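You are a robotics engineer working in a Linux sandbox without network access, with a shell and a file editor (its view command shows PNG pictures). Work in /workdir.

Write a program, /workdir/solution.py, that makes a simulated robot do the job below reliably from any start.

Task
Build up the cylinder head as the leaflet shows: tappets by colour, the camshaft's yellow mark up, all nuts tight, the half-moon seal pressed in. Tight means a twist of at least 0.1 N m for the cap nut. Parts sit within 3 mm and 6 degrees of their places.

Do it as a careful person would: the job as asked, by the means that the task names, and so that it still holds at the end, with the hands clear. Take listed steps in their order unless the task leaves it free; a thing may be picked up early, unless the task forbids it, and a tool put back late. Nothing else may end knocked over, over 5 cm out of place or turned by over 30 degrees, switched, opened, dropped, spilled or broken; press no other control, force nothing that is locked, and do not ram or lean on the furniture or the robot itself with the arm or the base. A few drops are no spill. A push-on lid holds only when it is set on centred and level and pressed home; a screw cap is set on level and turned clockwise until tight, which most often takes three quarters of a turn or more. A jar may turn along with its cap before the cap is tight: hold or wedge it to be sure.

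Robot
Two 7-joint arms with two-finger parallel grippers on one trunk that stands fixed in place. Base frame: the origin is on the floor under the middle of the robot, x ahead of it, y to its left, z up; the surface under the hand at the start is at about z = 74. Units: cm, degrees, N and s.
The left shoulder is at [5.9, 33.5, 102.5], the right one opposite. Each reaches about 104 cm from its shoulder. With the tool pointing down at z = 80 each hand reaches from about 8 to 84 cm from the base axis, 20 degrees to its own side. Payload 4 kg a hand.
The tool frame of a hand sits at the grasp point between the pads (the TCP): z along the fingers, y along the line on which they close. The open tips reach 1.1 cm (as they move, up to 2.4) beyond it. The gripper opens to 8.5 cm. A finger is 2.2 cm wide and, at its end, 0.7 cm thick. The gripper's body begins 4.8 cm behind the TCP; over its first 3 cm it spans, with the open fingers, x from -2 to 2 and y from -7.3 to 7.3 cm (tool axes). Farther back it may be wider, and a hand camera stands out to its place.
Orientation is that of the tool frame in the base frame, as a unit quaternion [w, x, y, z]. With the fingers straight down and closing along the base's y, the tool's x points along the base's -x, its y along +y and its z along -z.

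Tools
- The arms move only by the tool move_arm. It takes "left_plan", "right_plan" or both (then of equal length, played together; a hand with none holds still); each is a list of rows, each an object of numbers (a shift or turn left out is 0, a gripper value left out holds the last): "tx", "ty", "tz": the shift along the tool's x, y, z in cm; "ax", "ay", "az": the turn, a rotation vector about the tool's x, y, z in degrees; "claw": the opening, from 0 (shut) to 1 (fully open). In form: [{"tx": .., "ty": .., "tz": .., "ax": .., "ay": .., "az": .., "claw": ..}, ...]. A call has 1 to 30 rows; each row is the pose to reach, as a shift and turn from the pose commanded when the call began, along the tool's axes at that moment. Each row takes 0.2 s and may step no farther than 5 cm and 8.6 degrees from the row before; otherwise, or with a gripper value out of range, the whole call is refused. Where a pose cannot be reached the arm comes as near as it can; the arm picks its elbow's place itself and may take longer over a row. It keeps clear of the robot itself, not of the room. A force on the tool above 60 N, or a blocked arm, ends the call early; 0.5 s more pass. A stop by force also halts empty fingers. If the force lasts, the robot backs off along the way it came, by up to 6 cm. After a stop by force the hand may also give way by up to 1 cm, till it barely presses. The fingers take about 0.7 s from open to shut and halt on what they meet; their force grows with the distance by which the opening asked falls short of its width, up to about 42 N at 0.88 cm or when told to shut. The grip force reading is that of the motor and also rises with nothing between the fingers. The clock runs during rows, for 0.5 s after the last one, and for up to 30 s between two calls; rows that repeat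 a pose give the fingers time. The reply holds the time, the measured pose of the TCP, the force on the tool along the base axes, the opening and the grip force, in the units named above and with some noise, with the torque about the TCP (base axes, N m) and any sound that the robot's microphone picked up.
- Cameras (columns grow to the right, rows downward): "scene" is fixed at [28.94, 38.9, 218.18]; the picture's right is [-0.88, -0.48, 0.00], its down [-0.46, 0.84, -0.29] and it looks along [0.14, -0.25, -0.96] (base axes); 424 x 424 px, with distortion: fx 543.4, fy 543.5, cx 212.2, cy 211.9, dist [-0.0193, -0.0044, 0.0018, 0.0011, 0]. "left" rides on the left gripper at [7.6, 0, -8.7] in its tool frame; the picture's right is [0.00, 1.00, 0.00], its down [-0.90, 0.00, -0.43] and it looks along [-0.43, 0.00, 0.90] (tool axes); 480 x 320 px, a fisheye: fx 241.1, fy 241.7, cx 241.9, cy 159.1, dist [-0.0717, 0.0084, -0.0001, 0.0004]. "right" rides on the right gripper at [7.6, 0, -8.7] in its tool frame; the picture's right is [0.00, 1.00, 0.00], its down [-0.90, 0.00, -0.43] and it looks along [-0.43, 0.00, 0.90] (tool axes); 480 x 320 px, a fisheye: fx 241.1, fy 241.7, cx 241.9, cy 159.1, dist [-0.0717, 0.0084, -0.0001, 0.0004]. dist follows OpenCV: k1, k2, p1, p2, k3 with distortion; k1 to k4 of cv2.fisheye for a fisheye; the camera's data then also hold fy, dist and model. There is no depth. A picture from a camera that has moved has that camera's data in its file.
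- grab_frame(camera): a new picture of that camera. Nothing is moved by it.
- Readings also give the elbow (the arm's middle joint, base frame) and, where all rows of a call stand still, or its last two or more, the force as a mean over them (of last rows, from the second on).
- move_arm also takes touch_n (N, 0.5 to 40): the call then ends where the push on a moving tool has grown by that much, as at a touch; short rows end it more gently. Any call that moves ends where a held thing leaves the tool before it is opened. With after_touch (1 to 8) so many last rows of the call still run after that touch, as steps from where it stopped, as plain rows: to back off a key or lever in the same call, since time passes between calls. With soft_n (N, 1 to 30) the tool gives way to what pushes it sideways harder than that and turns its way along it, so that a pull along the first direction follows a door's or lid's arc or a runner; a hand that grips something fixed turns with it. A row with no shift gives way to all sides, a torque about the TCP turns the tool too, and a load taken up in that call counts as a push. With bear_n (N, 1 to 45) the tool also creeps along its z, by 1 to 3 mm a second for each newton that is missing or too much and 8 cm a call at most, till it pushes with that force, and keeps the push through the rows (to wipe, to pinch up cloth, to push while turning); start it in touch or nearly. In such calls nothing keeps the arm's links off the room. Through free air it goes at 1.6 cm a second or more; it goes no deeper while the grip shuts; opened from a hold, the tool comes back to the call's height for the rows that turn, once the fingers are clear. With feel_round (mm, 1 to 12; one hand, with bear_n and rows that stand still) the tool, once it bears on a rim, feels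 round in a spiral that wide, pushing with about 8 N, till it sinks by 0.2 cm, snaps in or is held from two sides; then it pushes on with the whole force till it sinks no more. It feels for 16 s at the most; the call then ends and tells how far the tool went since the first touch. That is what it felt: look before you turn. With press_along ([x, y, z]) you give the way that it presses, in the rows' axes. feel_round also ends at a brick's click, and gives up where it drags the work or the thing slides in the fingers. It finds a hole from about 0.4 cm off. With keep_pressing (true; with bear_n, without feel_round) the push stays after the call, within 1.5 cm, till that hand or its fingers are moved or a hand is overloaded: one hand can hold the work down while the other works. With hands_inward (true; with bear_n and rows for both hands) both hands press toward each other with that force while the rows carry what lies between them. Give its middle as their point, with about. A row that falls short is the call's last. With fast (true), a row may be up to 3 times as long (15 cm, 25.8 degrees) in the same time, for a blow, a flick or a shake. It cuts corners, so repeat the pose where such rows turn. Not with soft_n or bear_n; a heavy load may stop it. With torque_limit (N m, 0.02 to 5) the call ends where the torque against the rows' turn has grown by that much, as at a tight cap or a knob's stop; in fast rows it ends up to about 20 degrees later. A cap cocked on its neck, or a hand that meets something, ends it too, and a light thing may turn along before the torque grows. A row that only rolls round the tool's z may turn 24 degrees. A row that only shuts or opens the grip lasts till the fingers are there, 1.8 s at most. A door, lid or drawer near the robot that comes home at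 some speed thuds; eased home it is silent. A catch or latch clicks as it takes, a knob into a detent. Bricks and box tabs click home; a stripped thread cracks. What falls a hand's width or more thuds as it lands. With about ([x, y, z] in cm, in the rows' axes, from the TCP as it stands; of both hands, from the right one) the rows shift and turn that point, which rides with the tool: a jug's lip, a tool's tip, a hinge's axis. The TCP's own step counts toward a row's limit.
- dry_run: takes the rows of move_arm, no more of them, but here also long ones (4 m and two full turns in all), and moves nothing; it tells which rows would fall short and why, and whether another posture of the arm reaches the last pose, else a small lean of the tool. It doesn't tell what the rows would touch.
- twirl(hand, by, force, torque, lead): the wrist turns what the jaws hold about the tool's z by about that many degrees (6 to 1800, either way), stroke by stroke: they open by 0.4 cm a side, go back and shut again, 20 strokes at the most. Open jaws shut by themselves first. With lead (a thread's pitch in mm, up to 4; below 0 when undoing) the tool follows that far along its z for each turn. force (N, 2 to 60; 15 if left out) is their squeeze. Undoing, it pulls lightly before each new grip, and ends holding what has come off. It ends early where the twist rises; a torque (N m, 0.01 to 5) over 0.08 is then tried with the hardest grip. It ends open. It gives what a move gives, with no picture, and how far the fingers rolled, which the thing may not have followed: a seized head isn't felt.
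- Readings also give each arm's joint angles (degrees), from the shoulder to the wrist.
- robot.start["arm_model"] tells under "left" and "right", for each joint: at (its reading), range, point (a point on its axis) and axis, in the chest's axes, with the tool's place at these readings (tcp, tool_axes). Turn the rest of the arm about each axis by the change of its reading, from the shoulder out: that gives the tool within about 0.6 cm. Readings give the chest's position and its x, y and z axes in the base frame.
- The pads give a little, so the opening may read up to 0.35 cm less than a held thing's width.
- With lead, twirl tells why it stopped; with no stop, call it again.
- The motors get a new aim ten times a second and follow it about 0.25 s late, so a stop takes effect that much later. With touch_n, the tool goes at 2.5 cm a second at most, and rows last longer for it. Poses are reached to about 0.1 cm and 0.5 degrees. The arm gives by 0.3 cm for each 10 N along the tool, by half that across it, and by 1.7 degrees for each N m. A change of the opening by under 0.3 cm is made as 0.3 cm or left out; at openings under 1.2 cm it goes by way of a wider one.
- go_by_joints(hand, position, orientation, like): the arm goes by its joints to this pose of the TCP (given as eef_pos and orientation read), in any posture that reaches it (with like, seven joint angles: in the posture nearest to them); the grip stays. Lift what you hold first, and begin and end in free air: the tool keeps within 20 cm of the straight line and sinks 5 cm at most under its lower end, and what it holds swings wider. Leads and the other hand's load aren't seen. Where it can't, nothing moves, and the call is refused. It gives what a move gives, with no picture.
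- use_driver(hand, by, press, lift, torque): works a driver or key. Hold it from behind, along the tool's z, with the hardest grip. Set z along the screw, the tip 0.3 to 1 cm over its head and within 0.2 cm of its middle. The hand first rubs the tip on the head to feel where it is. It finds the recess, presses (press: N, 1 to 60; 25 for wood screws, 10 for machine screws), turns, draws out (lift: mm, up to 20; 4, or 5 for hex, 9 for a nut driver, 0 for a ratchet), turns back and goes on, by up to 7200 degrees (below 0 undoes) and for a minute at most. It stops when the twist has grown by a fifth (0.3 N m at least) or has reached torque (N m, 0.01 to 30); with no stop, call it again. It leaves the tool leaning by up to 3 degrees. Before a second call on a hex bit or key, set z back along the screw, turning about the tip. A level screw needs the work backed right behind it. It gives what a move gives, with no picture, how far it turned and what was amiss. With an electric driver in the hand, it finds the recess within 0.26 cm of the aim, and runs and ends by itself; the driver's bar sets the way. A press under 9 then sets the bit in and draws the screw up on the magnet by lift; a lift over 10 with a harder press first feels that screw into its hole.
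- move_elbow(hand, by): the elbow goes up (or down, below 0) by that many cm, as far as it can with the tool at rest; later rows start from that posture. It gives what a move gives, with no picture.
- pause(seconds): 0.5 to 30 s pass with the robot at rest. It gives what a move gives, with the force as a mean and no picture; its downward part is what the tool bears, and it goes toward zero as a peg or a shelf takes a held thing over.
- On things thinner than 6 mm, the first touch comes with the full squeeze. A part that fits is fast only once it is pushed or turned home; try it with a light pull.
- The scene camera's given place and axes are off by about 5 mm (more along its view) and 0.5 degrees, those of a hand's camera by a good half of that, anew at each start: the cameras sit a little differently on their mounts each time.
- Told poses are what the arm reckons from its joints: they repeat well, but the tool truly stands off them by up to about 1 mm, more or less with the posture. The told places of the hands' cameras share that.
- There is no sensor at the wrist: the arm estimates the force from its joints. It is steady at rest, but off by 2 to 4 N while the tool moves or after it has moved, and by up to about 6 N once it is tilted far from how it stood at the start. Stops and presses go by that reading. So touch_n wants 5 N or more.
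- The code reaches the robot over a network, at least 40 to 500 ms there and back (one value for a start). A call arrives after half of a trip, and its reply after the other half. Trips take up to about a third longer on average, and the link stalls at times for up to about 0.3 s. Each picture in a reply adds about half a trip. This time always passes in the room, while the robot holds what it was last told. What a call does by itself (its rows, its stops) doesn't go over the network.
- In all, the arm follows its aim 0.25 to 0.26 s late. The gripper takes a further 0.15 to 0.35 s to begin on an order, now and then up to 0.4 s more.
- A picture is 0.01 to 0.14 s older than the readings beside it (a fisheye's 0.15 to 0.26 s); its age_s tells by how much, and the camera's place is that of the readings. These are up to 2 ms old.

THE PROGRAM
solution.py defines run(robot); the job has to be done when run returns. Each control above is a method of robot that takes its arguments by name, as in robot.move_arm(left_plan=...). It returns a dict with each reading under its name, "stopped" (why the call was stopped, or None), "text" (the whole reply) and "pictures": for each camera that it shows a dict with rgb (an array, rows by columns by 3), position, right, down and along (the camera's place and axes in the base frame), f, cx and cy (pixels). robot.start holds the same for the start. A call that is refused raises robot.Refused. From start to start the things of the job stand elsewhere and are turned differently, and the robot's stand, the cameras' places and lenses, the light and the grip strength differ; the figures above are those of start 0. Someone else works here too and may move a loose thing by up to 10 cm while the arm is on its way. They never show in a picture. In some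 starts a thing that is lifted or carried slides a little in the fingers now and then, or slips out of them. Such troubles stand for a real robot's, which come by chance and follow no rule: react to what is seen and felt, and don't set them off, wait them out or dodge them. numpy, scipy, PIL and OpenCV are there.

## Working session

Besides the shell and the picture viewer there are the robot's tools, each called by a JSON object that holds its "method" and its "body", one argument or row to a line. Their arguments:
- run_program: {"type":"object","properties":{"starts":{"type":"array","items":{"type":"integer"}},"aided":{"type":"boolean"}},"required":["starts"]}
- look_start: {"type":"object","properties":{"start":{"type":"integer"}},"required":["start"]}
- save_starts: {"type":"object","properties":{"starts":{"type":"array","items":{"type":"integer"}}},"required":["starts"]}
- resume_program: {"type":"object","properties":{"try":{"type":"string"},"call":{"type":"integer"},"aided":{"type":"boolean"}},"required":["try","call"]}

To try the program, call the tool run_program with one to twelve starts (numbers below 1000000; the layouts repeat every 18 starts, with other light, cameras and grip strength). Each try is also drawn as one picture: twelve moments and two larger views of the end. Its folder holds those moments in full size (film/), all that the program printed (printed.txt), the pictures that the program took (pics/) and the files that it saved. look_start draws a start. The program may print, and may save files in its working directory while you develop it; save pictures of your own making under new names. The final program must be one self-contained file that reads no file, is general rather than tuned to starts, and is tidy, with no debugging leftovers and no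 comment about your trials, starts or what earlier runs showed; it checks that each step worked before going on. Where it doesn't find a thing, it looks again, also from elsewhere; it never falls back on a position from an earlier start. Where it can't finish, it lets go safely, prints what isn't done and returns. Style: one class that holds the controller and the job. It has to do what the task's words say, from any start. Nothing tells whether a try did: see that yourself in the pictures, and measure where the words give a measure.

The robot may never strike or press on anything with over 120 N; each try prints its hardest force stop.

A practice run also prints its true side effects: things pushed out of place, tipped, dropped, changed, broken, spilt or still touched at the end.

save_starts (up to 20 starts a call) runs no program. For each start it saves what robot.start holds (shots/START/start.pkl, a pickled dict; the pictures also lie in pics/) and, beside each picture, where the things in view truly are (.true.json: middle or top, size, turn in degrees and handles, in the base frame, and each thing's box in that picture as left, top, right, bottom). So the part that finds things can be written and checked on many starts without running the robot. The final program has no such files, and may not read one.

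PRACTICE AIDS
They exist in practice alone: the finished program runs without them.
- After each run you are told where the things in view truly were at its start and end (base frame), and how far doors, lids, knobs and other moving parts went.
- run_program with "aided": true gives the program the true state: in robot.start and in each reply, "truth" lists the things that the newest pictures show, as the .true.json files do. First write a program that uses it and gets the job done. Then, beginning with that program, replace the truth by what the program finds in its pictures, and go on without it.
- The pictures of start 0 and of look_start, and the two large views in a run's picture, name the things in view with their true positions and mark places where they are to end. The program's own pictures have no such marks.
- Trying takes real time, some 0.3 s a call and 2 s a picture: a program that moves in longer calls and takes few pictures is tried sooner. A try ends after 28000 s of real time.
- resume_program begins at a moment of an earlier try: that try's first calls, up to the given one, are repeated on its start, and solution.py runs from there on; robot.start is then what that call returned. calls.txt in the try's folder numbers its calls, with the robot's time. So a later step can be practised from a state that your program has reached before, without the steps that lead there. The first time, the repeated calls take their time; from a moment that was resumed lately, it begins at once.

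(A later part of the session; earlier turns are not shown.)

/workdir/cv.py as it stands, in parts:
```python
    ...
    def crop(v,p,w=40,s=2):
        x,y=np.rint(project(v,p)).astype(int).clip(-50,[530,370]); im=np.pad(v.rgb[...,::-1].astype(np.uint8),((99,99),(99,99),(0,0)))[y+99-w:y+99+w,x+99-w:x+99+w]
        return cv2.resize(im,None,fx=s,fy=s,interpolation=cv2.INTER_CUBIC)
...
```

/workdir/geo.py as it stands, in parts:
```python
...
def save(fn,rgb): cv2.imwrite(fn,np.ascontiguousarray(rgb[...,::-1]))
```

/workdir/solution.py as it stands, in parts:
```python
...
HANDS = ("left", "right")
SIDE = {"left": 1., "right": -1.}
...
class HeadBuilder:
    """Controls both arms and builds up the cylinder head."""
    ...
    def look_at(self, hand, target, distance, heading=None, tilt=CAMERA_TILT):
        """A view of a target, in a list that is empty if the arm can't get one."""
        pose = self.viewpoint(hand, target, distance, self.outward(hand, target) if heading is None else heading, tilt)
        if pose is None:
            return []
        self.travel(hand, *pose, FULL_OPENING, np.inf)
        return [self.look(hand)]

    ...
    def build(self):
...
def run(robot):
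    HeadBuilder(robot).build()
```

View /workdir/v/ends031.png

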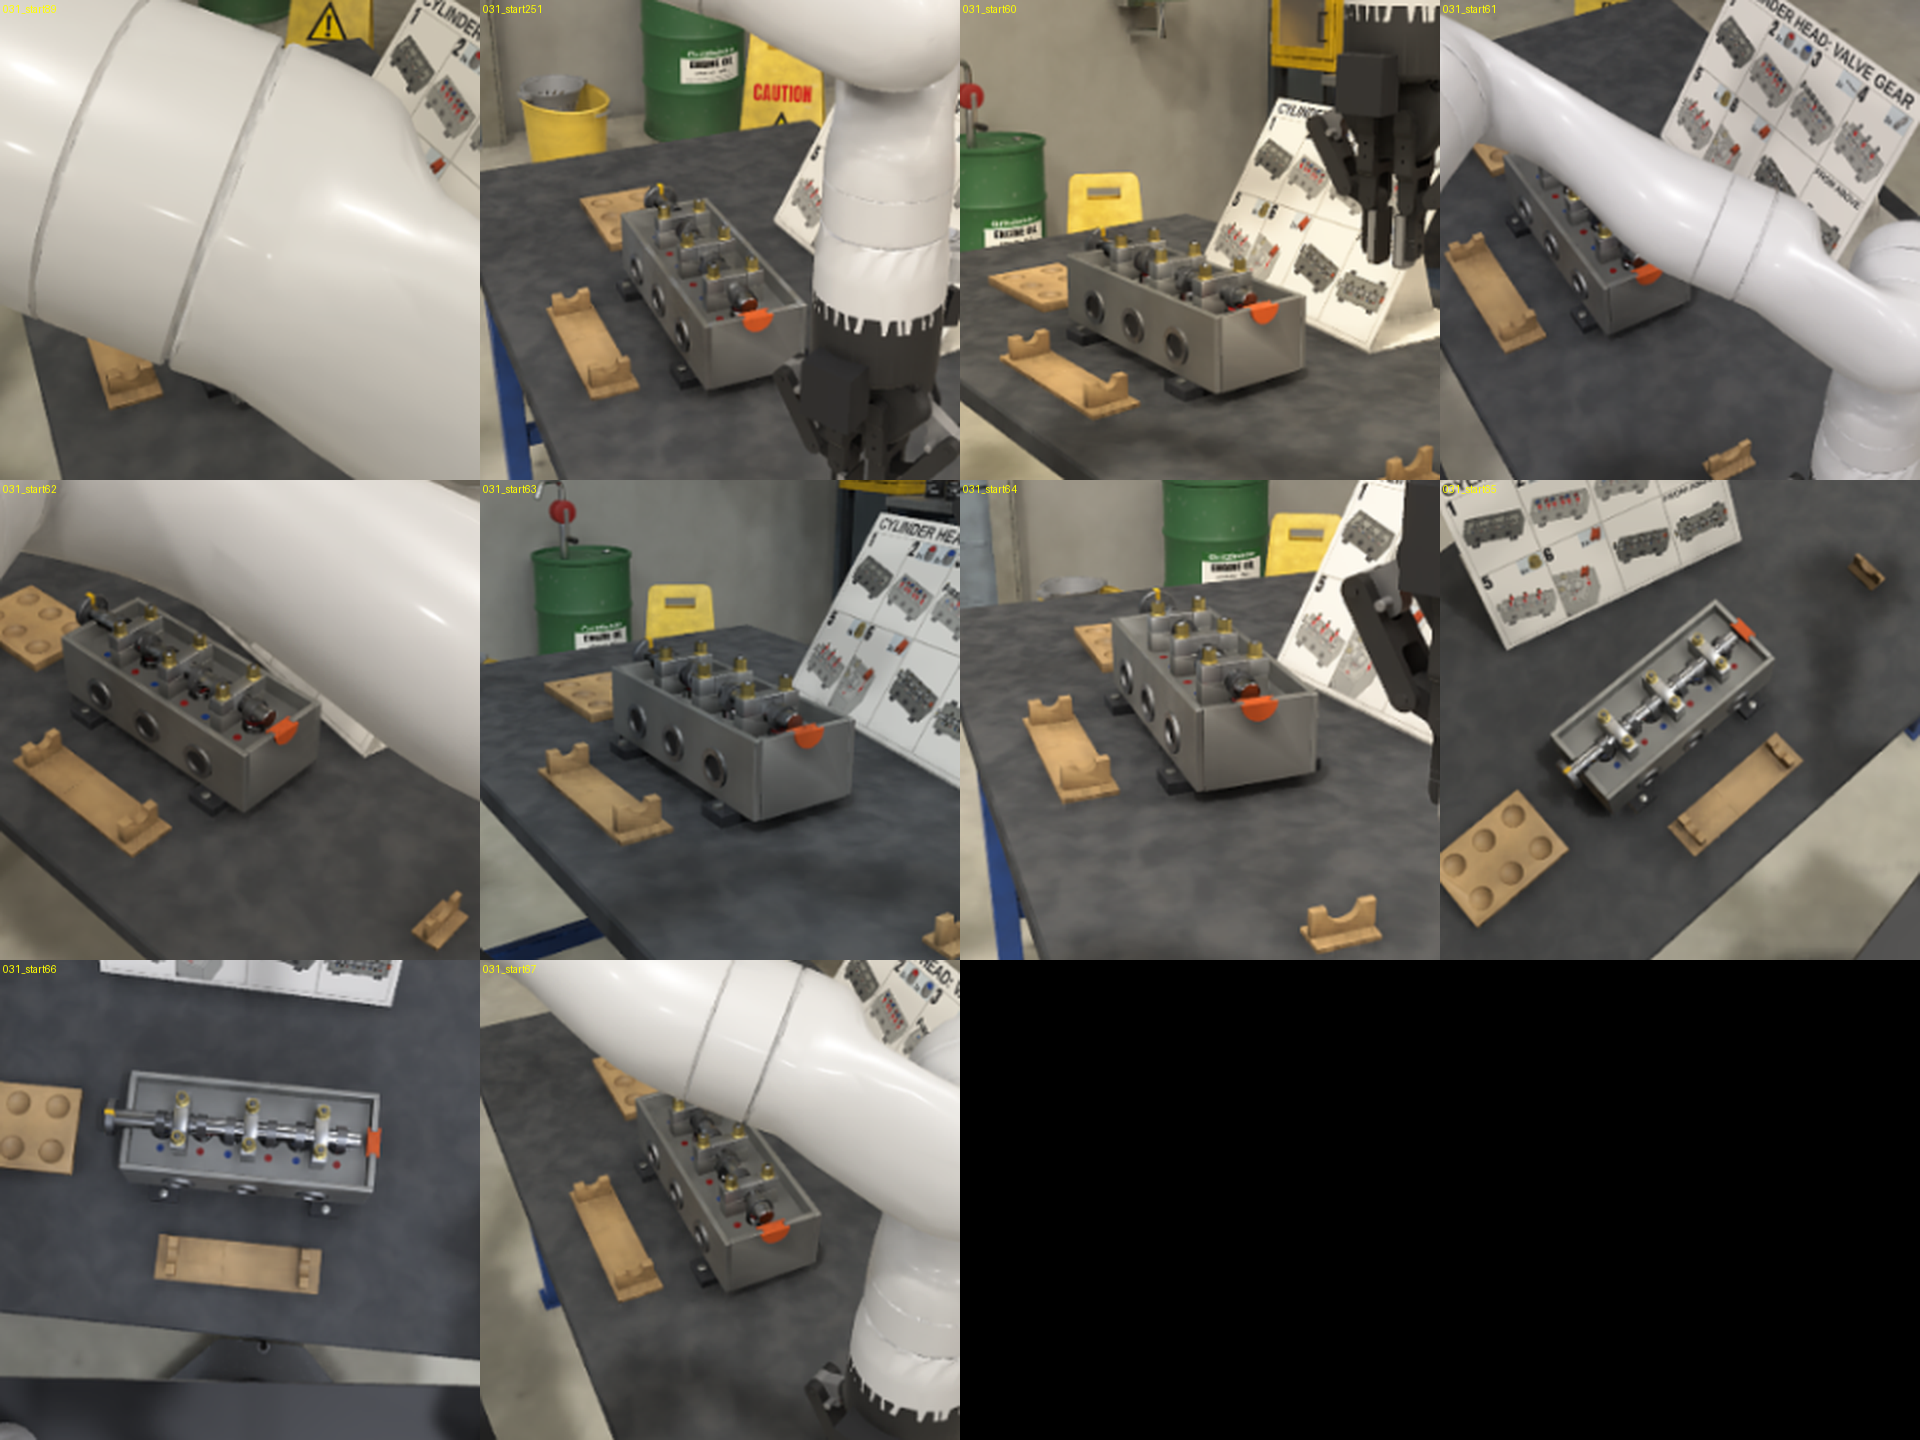

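View /workdir/runs/031_start89/film.png

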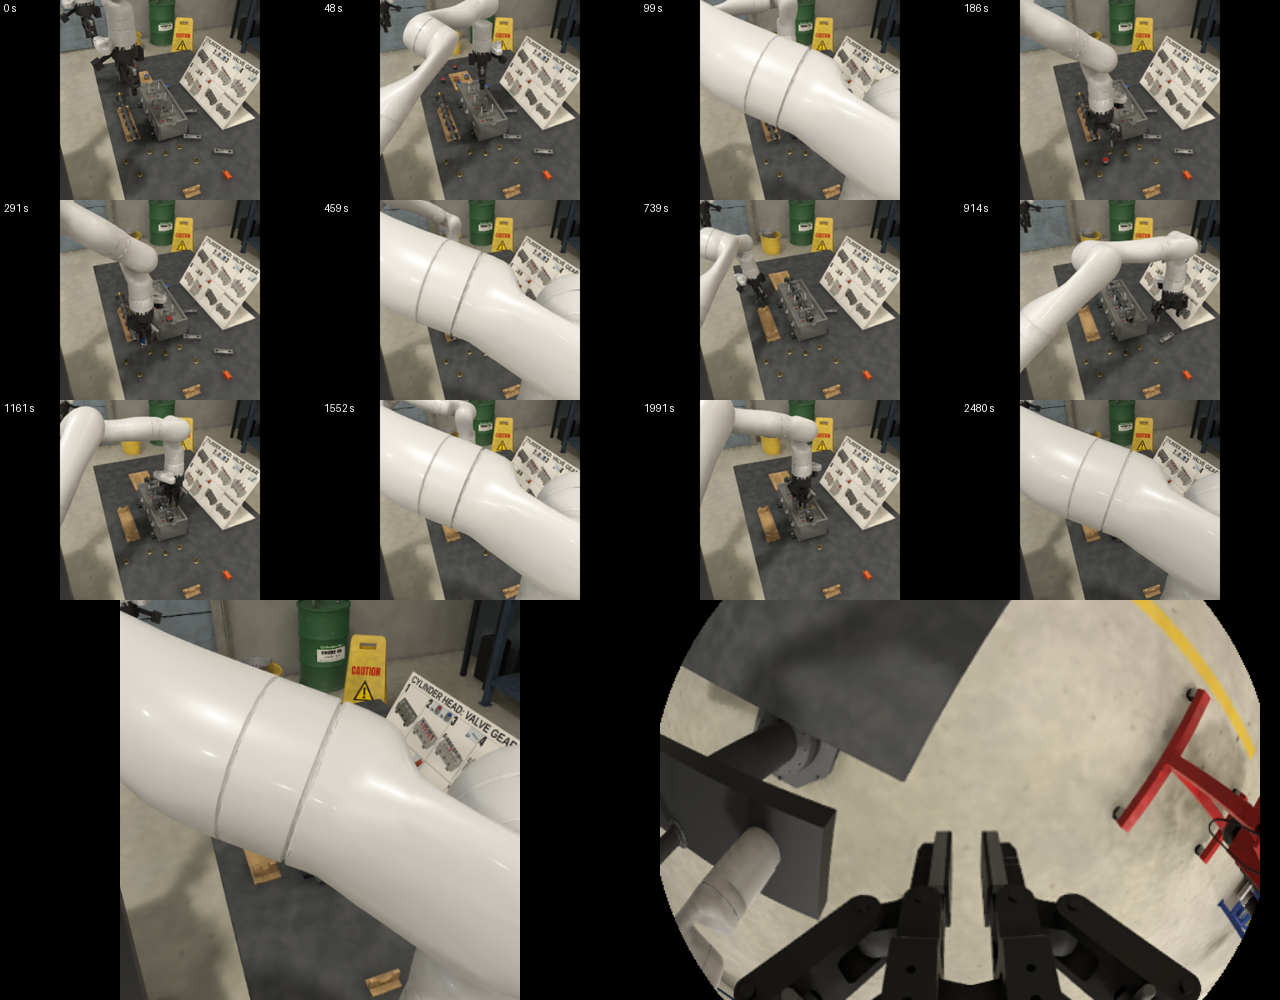

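```bash
cd /workdir; tail -22 runs/031_start89/calls.txt | tr '\n' ';'; echo; python3 - <<'E'
from PIL import Image,ImageDraw
import glob,os
def pics(run,a):
    return [f for n,f in sorted((int(os.path.basename(f).split('_')[0]),f) for f in glob.glob(f'runs/031_start{run}/pics/*.png')) if a<=n]
cases=[(60,157,194),(60,300,357),(60,498,566),(60,716,841),(62,727,759),(64,158,193),(66,106,145),(66,717,777),(67,105,166)]
W=Image.new('RGB',(6*300,5*200))
for k,(r,a,b) in enumerate(cases):
    p=pics(r,a); print(r,[os.path.basename(f)[:-4] for f in p[:5]])
    for j,f in enumerate([p[1 if a==498 else 2],p[2 if a==498 else 3],pics(r,b)[0]]):
        im=Image.open(f).crop((90,50,390,250)); ImageDraw.Draw(im).text((3,3),f[14:-4],fill='yellow'); W.paste(im,((k%2*3+j)*300,k//2*200))
W.save('v/again031.png')
E
```

```text
722 2438.8 s grab_frame;723 2441.6 s move_arm;724 2446.2 s move_arm;725 2447.7 s pause;726 2448.0 s grab_frame;727 2449.2 s move_arm;728 2452.1 s move_arm;729 2453.5 s pause;730 2453.9 s grab_frame;731 2455.1 s move_arm;732 2457.2 s move_arm;733 2458.6 s move_arm;734 2460.0 s move_arm;735 2461.5 s move_arm;736 2465.2 s move_arm;737 2467.1 s move_arm;738 2468.5 s move_arm;739 2469.9 s move_arm;740 2472.9 s move_arm;741 2475.3 s move_arm;742 2476.6 s move_arm;743 2480.2 s move_arm;
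60 ['157_left', '160_left', '165_left', '171_left', '175_left']
60 ['300_left', '304_left', '309_left', '316_left', '319_left']
60 ['498_right', '503_right', '509_right', '512_right', '516_right']
60 ['716_right', '719_right', '724_right', '728_right', '735_left']
62 ['727_right', '730_right', '739_right', '742_right', '745_right']
64 ['158_left', '164_left', '169_left', '173_left', '176_left']
66 ['106_left', '111_left', '116_left', '122_left', '126_left']
66 ['717_right', '721_right', '726_right', '734_right', '737_right']
67 ['105_left', '108_left', '116_left', '119_left', '123_left']
```

View /workdir/v/again031.png

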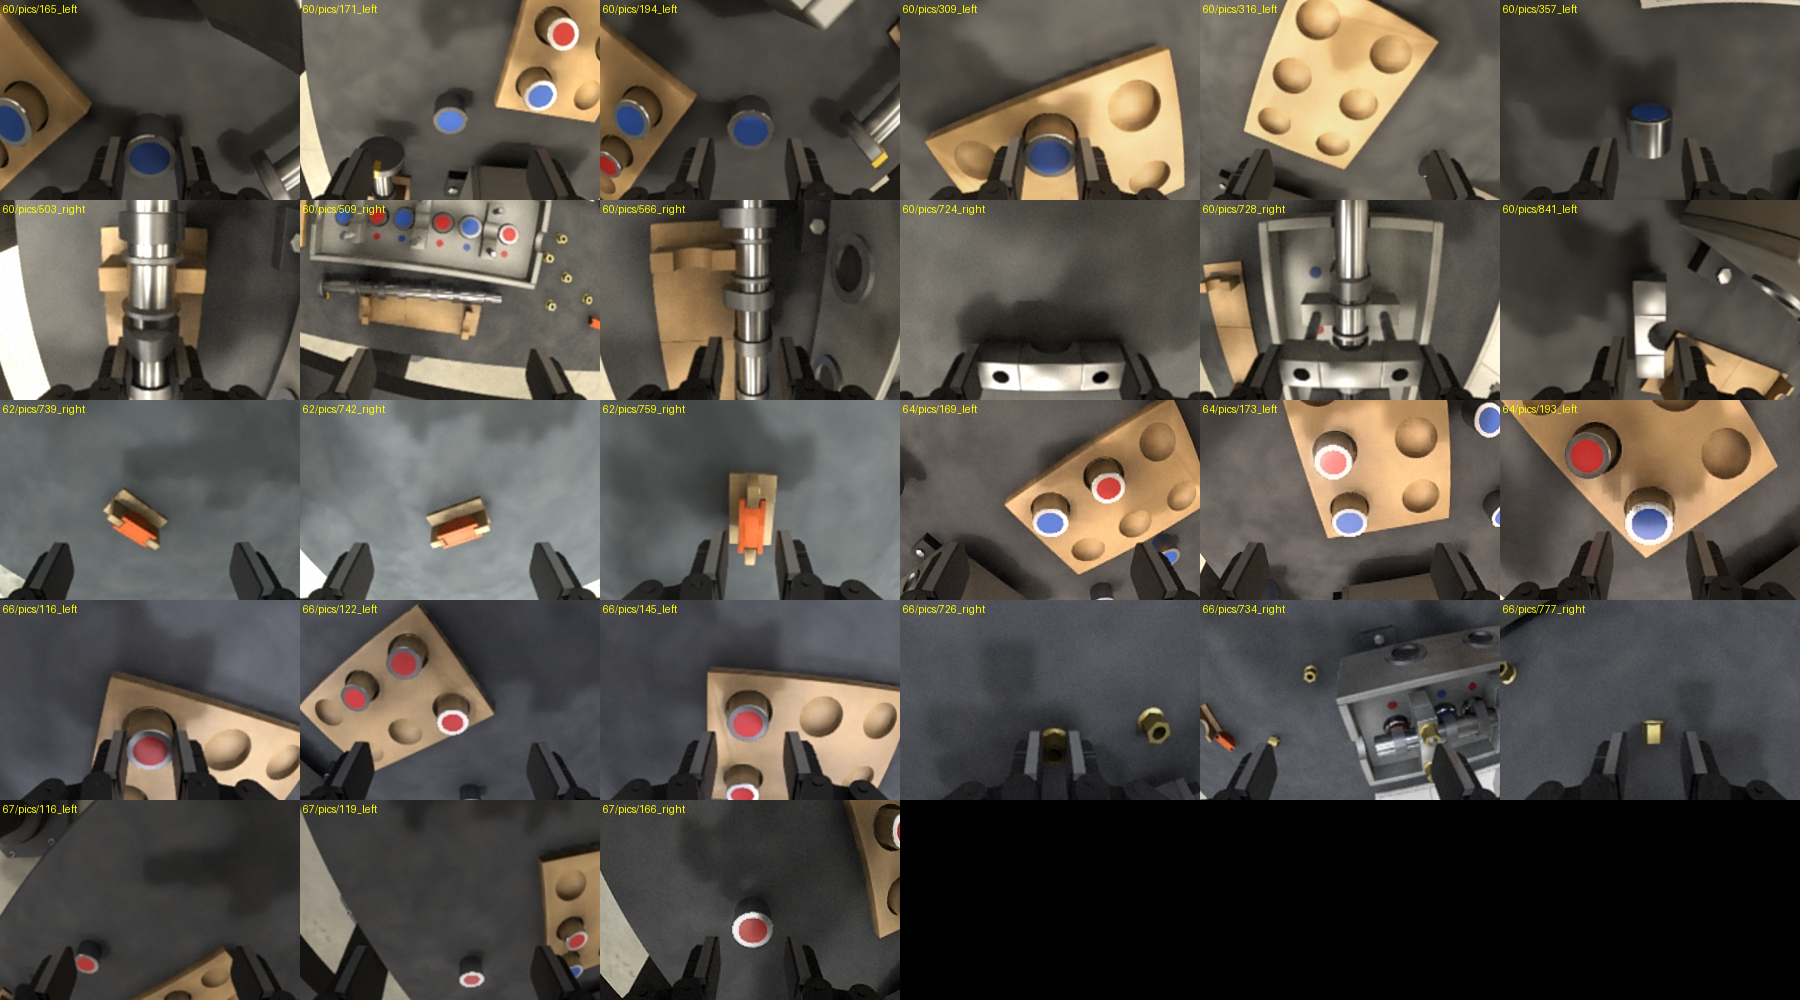

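```bash
cd /workdir; cmp solution.py runs/031_start89/solution.py && cp solution.py old/solution_final.py && python3 - <<'E'
s=open('solution.py').read()
old='def run(robot):\n    HeadBuilder(robot).build()\n'
assert s.endswith(old)
s=s[:-len(old)]+'''def run(robot):
    if robot.start["t"] < 100:
        return HeadBuilder(robot).build()
    robot.start["pictures"] = {h: robot.grab_frame(camera=h)["pictures"][h] for h in HANDS}
    robot.start.setdefault("arm_model", {h: {"point": [None, [5.91, 33.53 * SIDE[h], 0.]]} for h in HANDS})
    job = HeadBuilder(robot)
    job.parked = set(HANDS)
    job.look_at("right", np.array([62., -6., 84.]), 30)
    for thing in robot.grab_frame(camera="right").get("truth", []):
        print({k: thing.get(k) for k in ("name", "centre", "yaw", "tilt")} if isinstance(thing, dict) else thing)
'''
open('solution.py','w').write(s)
E
tail -3 solution.py
```

```text
    job.look_at("right", np.array([62., -6., 84.]), 30)
    for thing in robot.grab_frame(camera="right").get("truth", []):
        print({k: thing.get(k) for k in ("name", "centre", "yaw", "tilt")} if isinstance(thing, dict) else thing)
```

{"method": "resume_program", "body": {
  "try": "031_start89",
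  "call": 743,
  "aided": true
}}

```text
start 89: the program ran to its end; ended at 2487 s after 6 calls; force stops 0; side effects: none; picture: runs/032_start89/film.png
truly, at the start (base frame, cm): inlet tappet middle [71.4, 31.8, 76.1], turned -99.0 degrees; exhaust tappet middle [58.1, 36.6, 75.3], turned 76.0 degrees; inlet tappet middle [64.2, 27.3, 76.1], turned -99.0 degrees; exhaust tappet middle [70.5, 47.0, 75.3], turned 23.0 degrees; inlet tappet middle [77.2, 17.8, 75.3], turned 104.0 degrees; exhaust tappet middle [65.1, 33.0, 76.1], turned -94.0 degrees; camshaft middle [47.6, 4.9, 77.4], turned -99.0 degrees; bearing cap middle [76.3, -5.0, 75.0], turned 64.0 degrees; bearing cap middle [68.0, -19.5, 75.0], turned -124.0 degrees; bearing cap middle [74.3, -32.1, 75.0], turned -125.0 degrees; cap nut middle [54.0, -20.7, 74.7], turned -123.0 degrees; cap nut middle [48.7, -16.8, 74.7], turned 133.0 degrees; cap nut middle [60.7, -20.8, 74.7], turned -111.0 degrees; cap nut middle [38.5, -16.7, 74.7], turned -133.0 degrees; cap nut middle [62.8, -29.8, 74.7], turned 41.0 degrees; cap nut middle [40.8, -24.3, 74.7], turned -13.0 degrees
truly, at the end (base frame, cm): exhaust tappet middle [61.3, -11.1, 81.4], turned 93.0 degrees; camshaft middle [63.5, 2.3, 84.2], turned -99.0 degrees; bearing cap middle [63.1, 0.2, 85.2], turned 81.0 degrees; bearing cap middle [64.5, 8.9, 85.2], turned 81.0 degrees; bearing cap middle [61.7, -8.4, 85.2], turned -99.0 degrees; cap nut middle [59.2, -8.1, 86.9], turned -137.0 degrees; cap nut middle [62.0, 9.3, 86.9], turned 122.0 degrees; cap nut middle [60.6, 0.6, 86.9], turned -13.0 degrees; cap nut middle [65.6, -0.2, 86.9], turned -131.0 degrees; cap nut middle [67.0, 8.5, 86.9], turned 56.0 degrees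; cap nut middle [64.2, -8.9, 86.9], turned -14.0 degrees; half-moon seal middle [60.6, -15.2, 83.2], turned -99.0 degrees; cylinder head leaflet middle [94.6, -1.9, 87.3], turned -95.0 degrees
{'name': 'inlet tappet', 'centre': [62.2, -5.9, 81.4], 'yaw': -92.0, 'tilt': 0}
{'name': 'exhaust tappet', 'centre': [61.3, -11.1, 81.4], 'yaw': 93.0, 'tilt': 0}
{'name': 'exhaust tappet', 'centre': [64.1, 6.3, 81.4], 'yaw': -89.0, 'tilt': 0}
{'name': 'inlet tappet', 'centre': [63.5, 2.8, 81.4], 'yaw': 16.0, 'tilt': 0}
{'name': 'camshaft', 'centre': [63.5, 2.3, 84.2], 'yaw': -99.0, 'tilt': 0}
{'name': 'bearing cap', 'centre': [63.1, 0.2, 85.2], 'yaw': 81.0, 'tilt': 0}
{'name': 'bearing cap', 'centre': [64.5, 8.9, 85.2], 'yaw': 81.0, 'tilt': 0}
{'name': 'bearing cap', 'centre': [61.7, -8.4, 85.2], 'yaw': -99.0, 'tilt': 0}
{'name': 'cap nut', 'centre': [59.2, -8.1, 86.9], 'yaw': -137.0, 'tilt': 0}
{'name': 'cap nut', 'centre': [62.0, 9.3, 86.9], 'yaw': 122.0, 'tilt': 0}
{'name': 'cap nut', 'centre': [60.6, 0.6, 86.9], 'yaw': -13.0, 'tilt': 0}
{'name': 'cap nut', 'centre': [65.6, -0.2, 86.9], 'yaw': -131.0, 'tilt': 0}
{'name': 'cap nut', 'centre': [67.0, 8.5, 86.9], 'yaw': 56.0, 'tilt': 0}
{'name': 'cap nut', 'centre': [64.2, -8.9, 86.9], 'yaw': -14.0, 'tilt': 0}
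{'name': 'half-moon seal', 'centre': [60.6, -15.2, 83.2], 'yaw': -99.0, 'tilt': 0}
{'name': 'cylinder head leaflet', 'centre': [94.6, -1.9, 87.3], 'yaw': -95.0, 'tilt': 0}
```

```bash
cd /workdir; cp old/solution_final.py solution.py; for r in runs/031_start*; do cmp solution.py $r/solution.py || echo DIFFERS $r; done; python3 -c "import ast;ast.parse(open('solution.py').read());print('parses')"; tail -3 solution.py; grep -n -i -E "open\(|truth|pickle|imwrite|\bnote\(|debug|\btrial|start [0-9]" solution.py; grep -n "print(" solution.py; grep -n "^class\|^import\|^from" solution.py
```

```text
parses

def run(robot):
    HeadBuilder(robot).build()
2131:                print(f"The job could not be begun: {trouble}.")
2140:                print(f"Not done: {seat.name} ({seat.trouble or 'not begun'}).")
7:from functools import lru_cache
8:from itertools import combinations, product
9:from types import SimpleNamespace as Record
11:import cv2
12:import numpy as np
13:from scipy.ndimage import gaussian_filter, gaussian_filter1d, map_coordinates
14:from scipy.optimize import least_squares
15:from scipy.spatial.transform import Rotation
1137:class Mishap(Exception):
1141:class Trouble(Exception):
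1145:class HeadBuilder:
```

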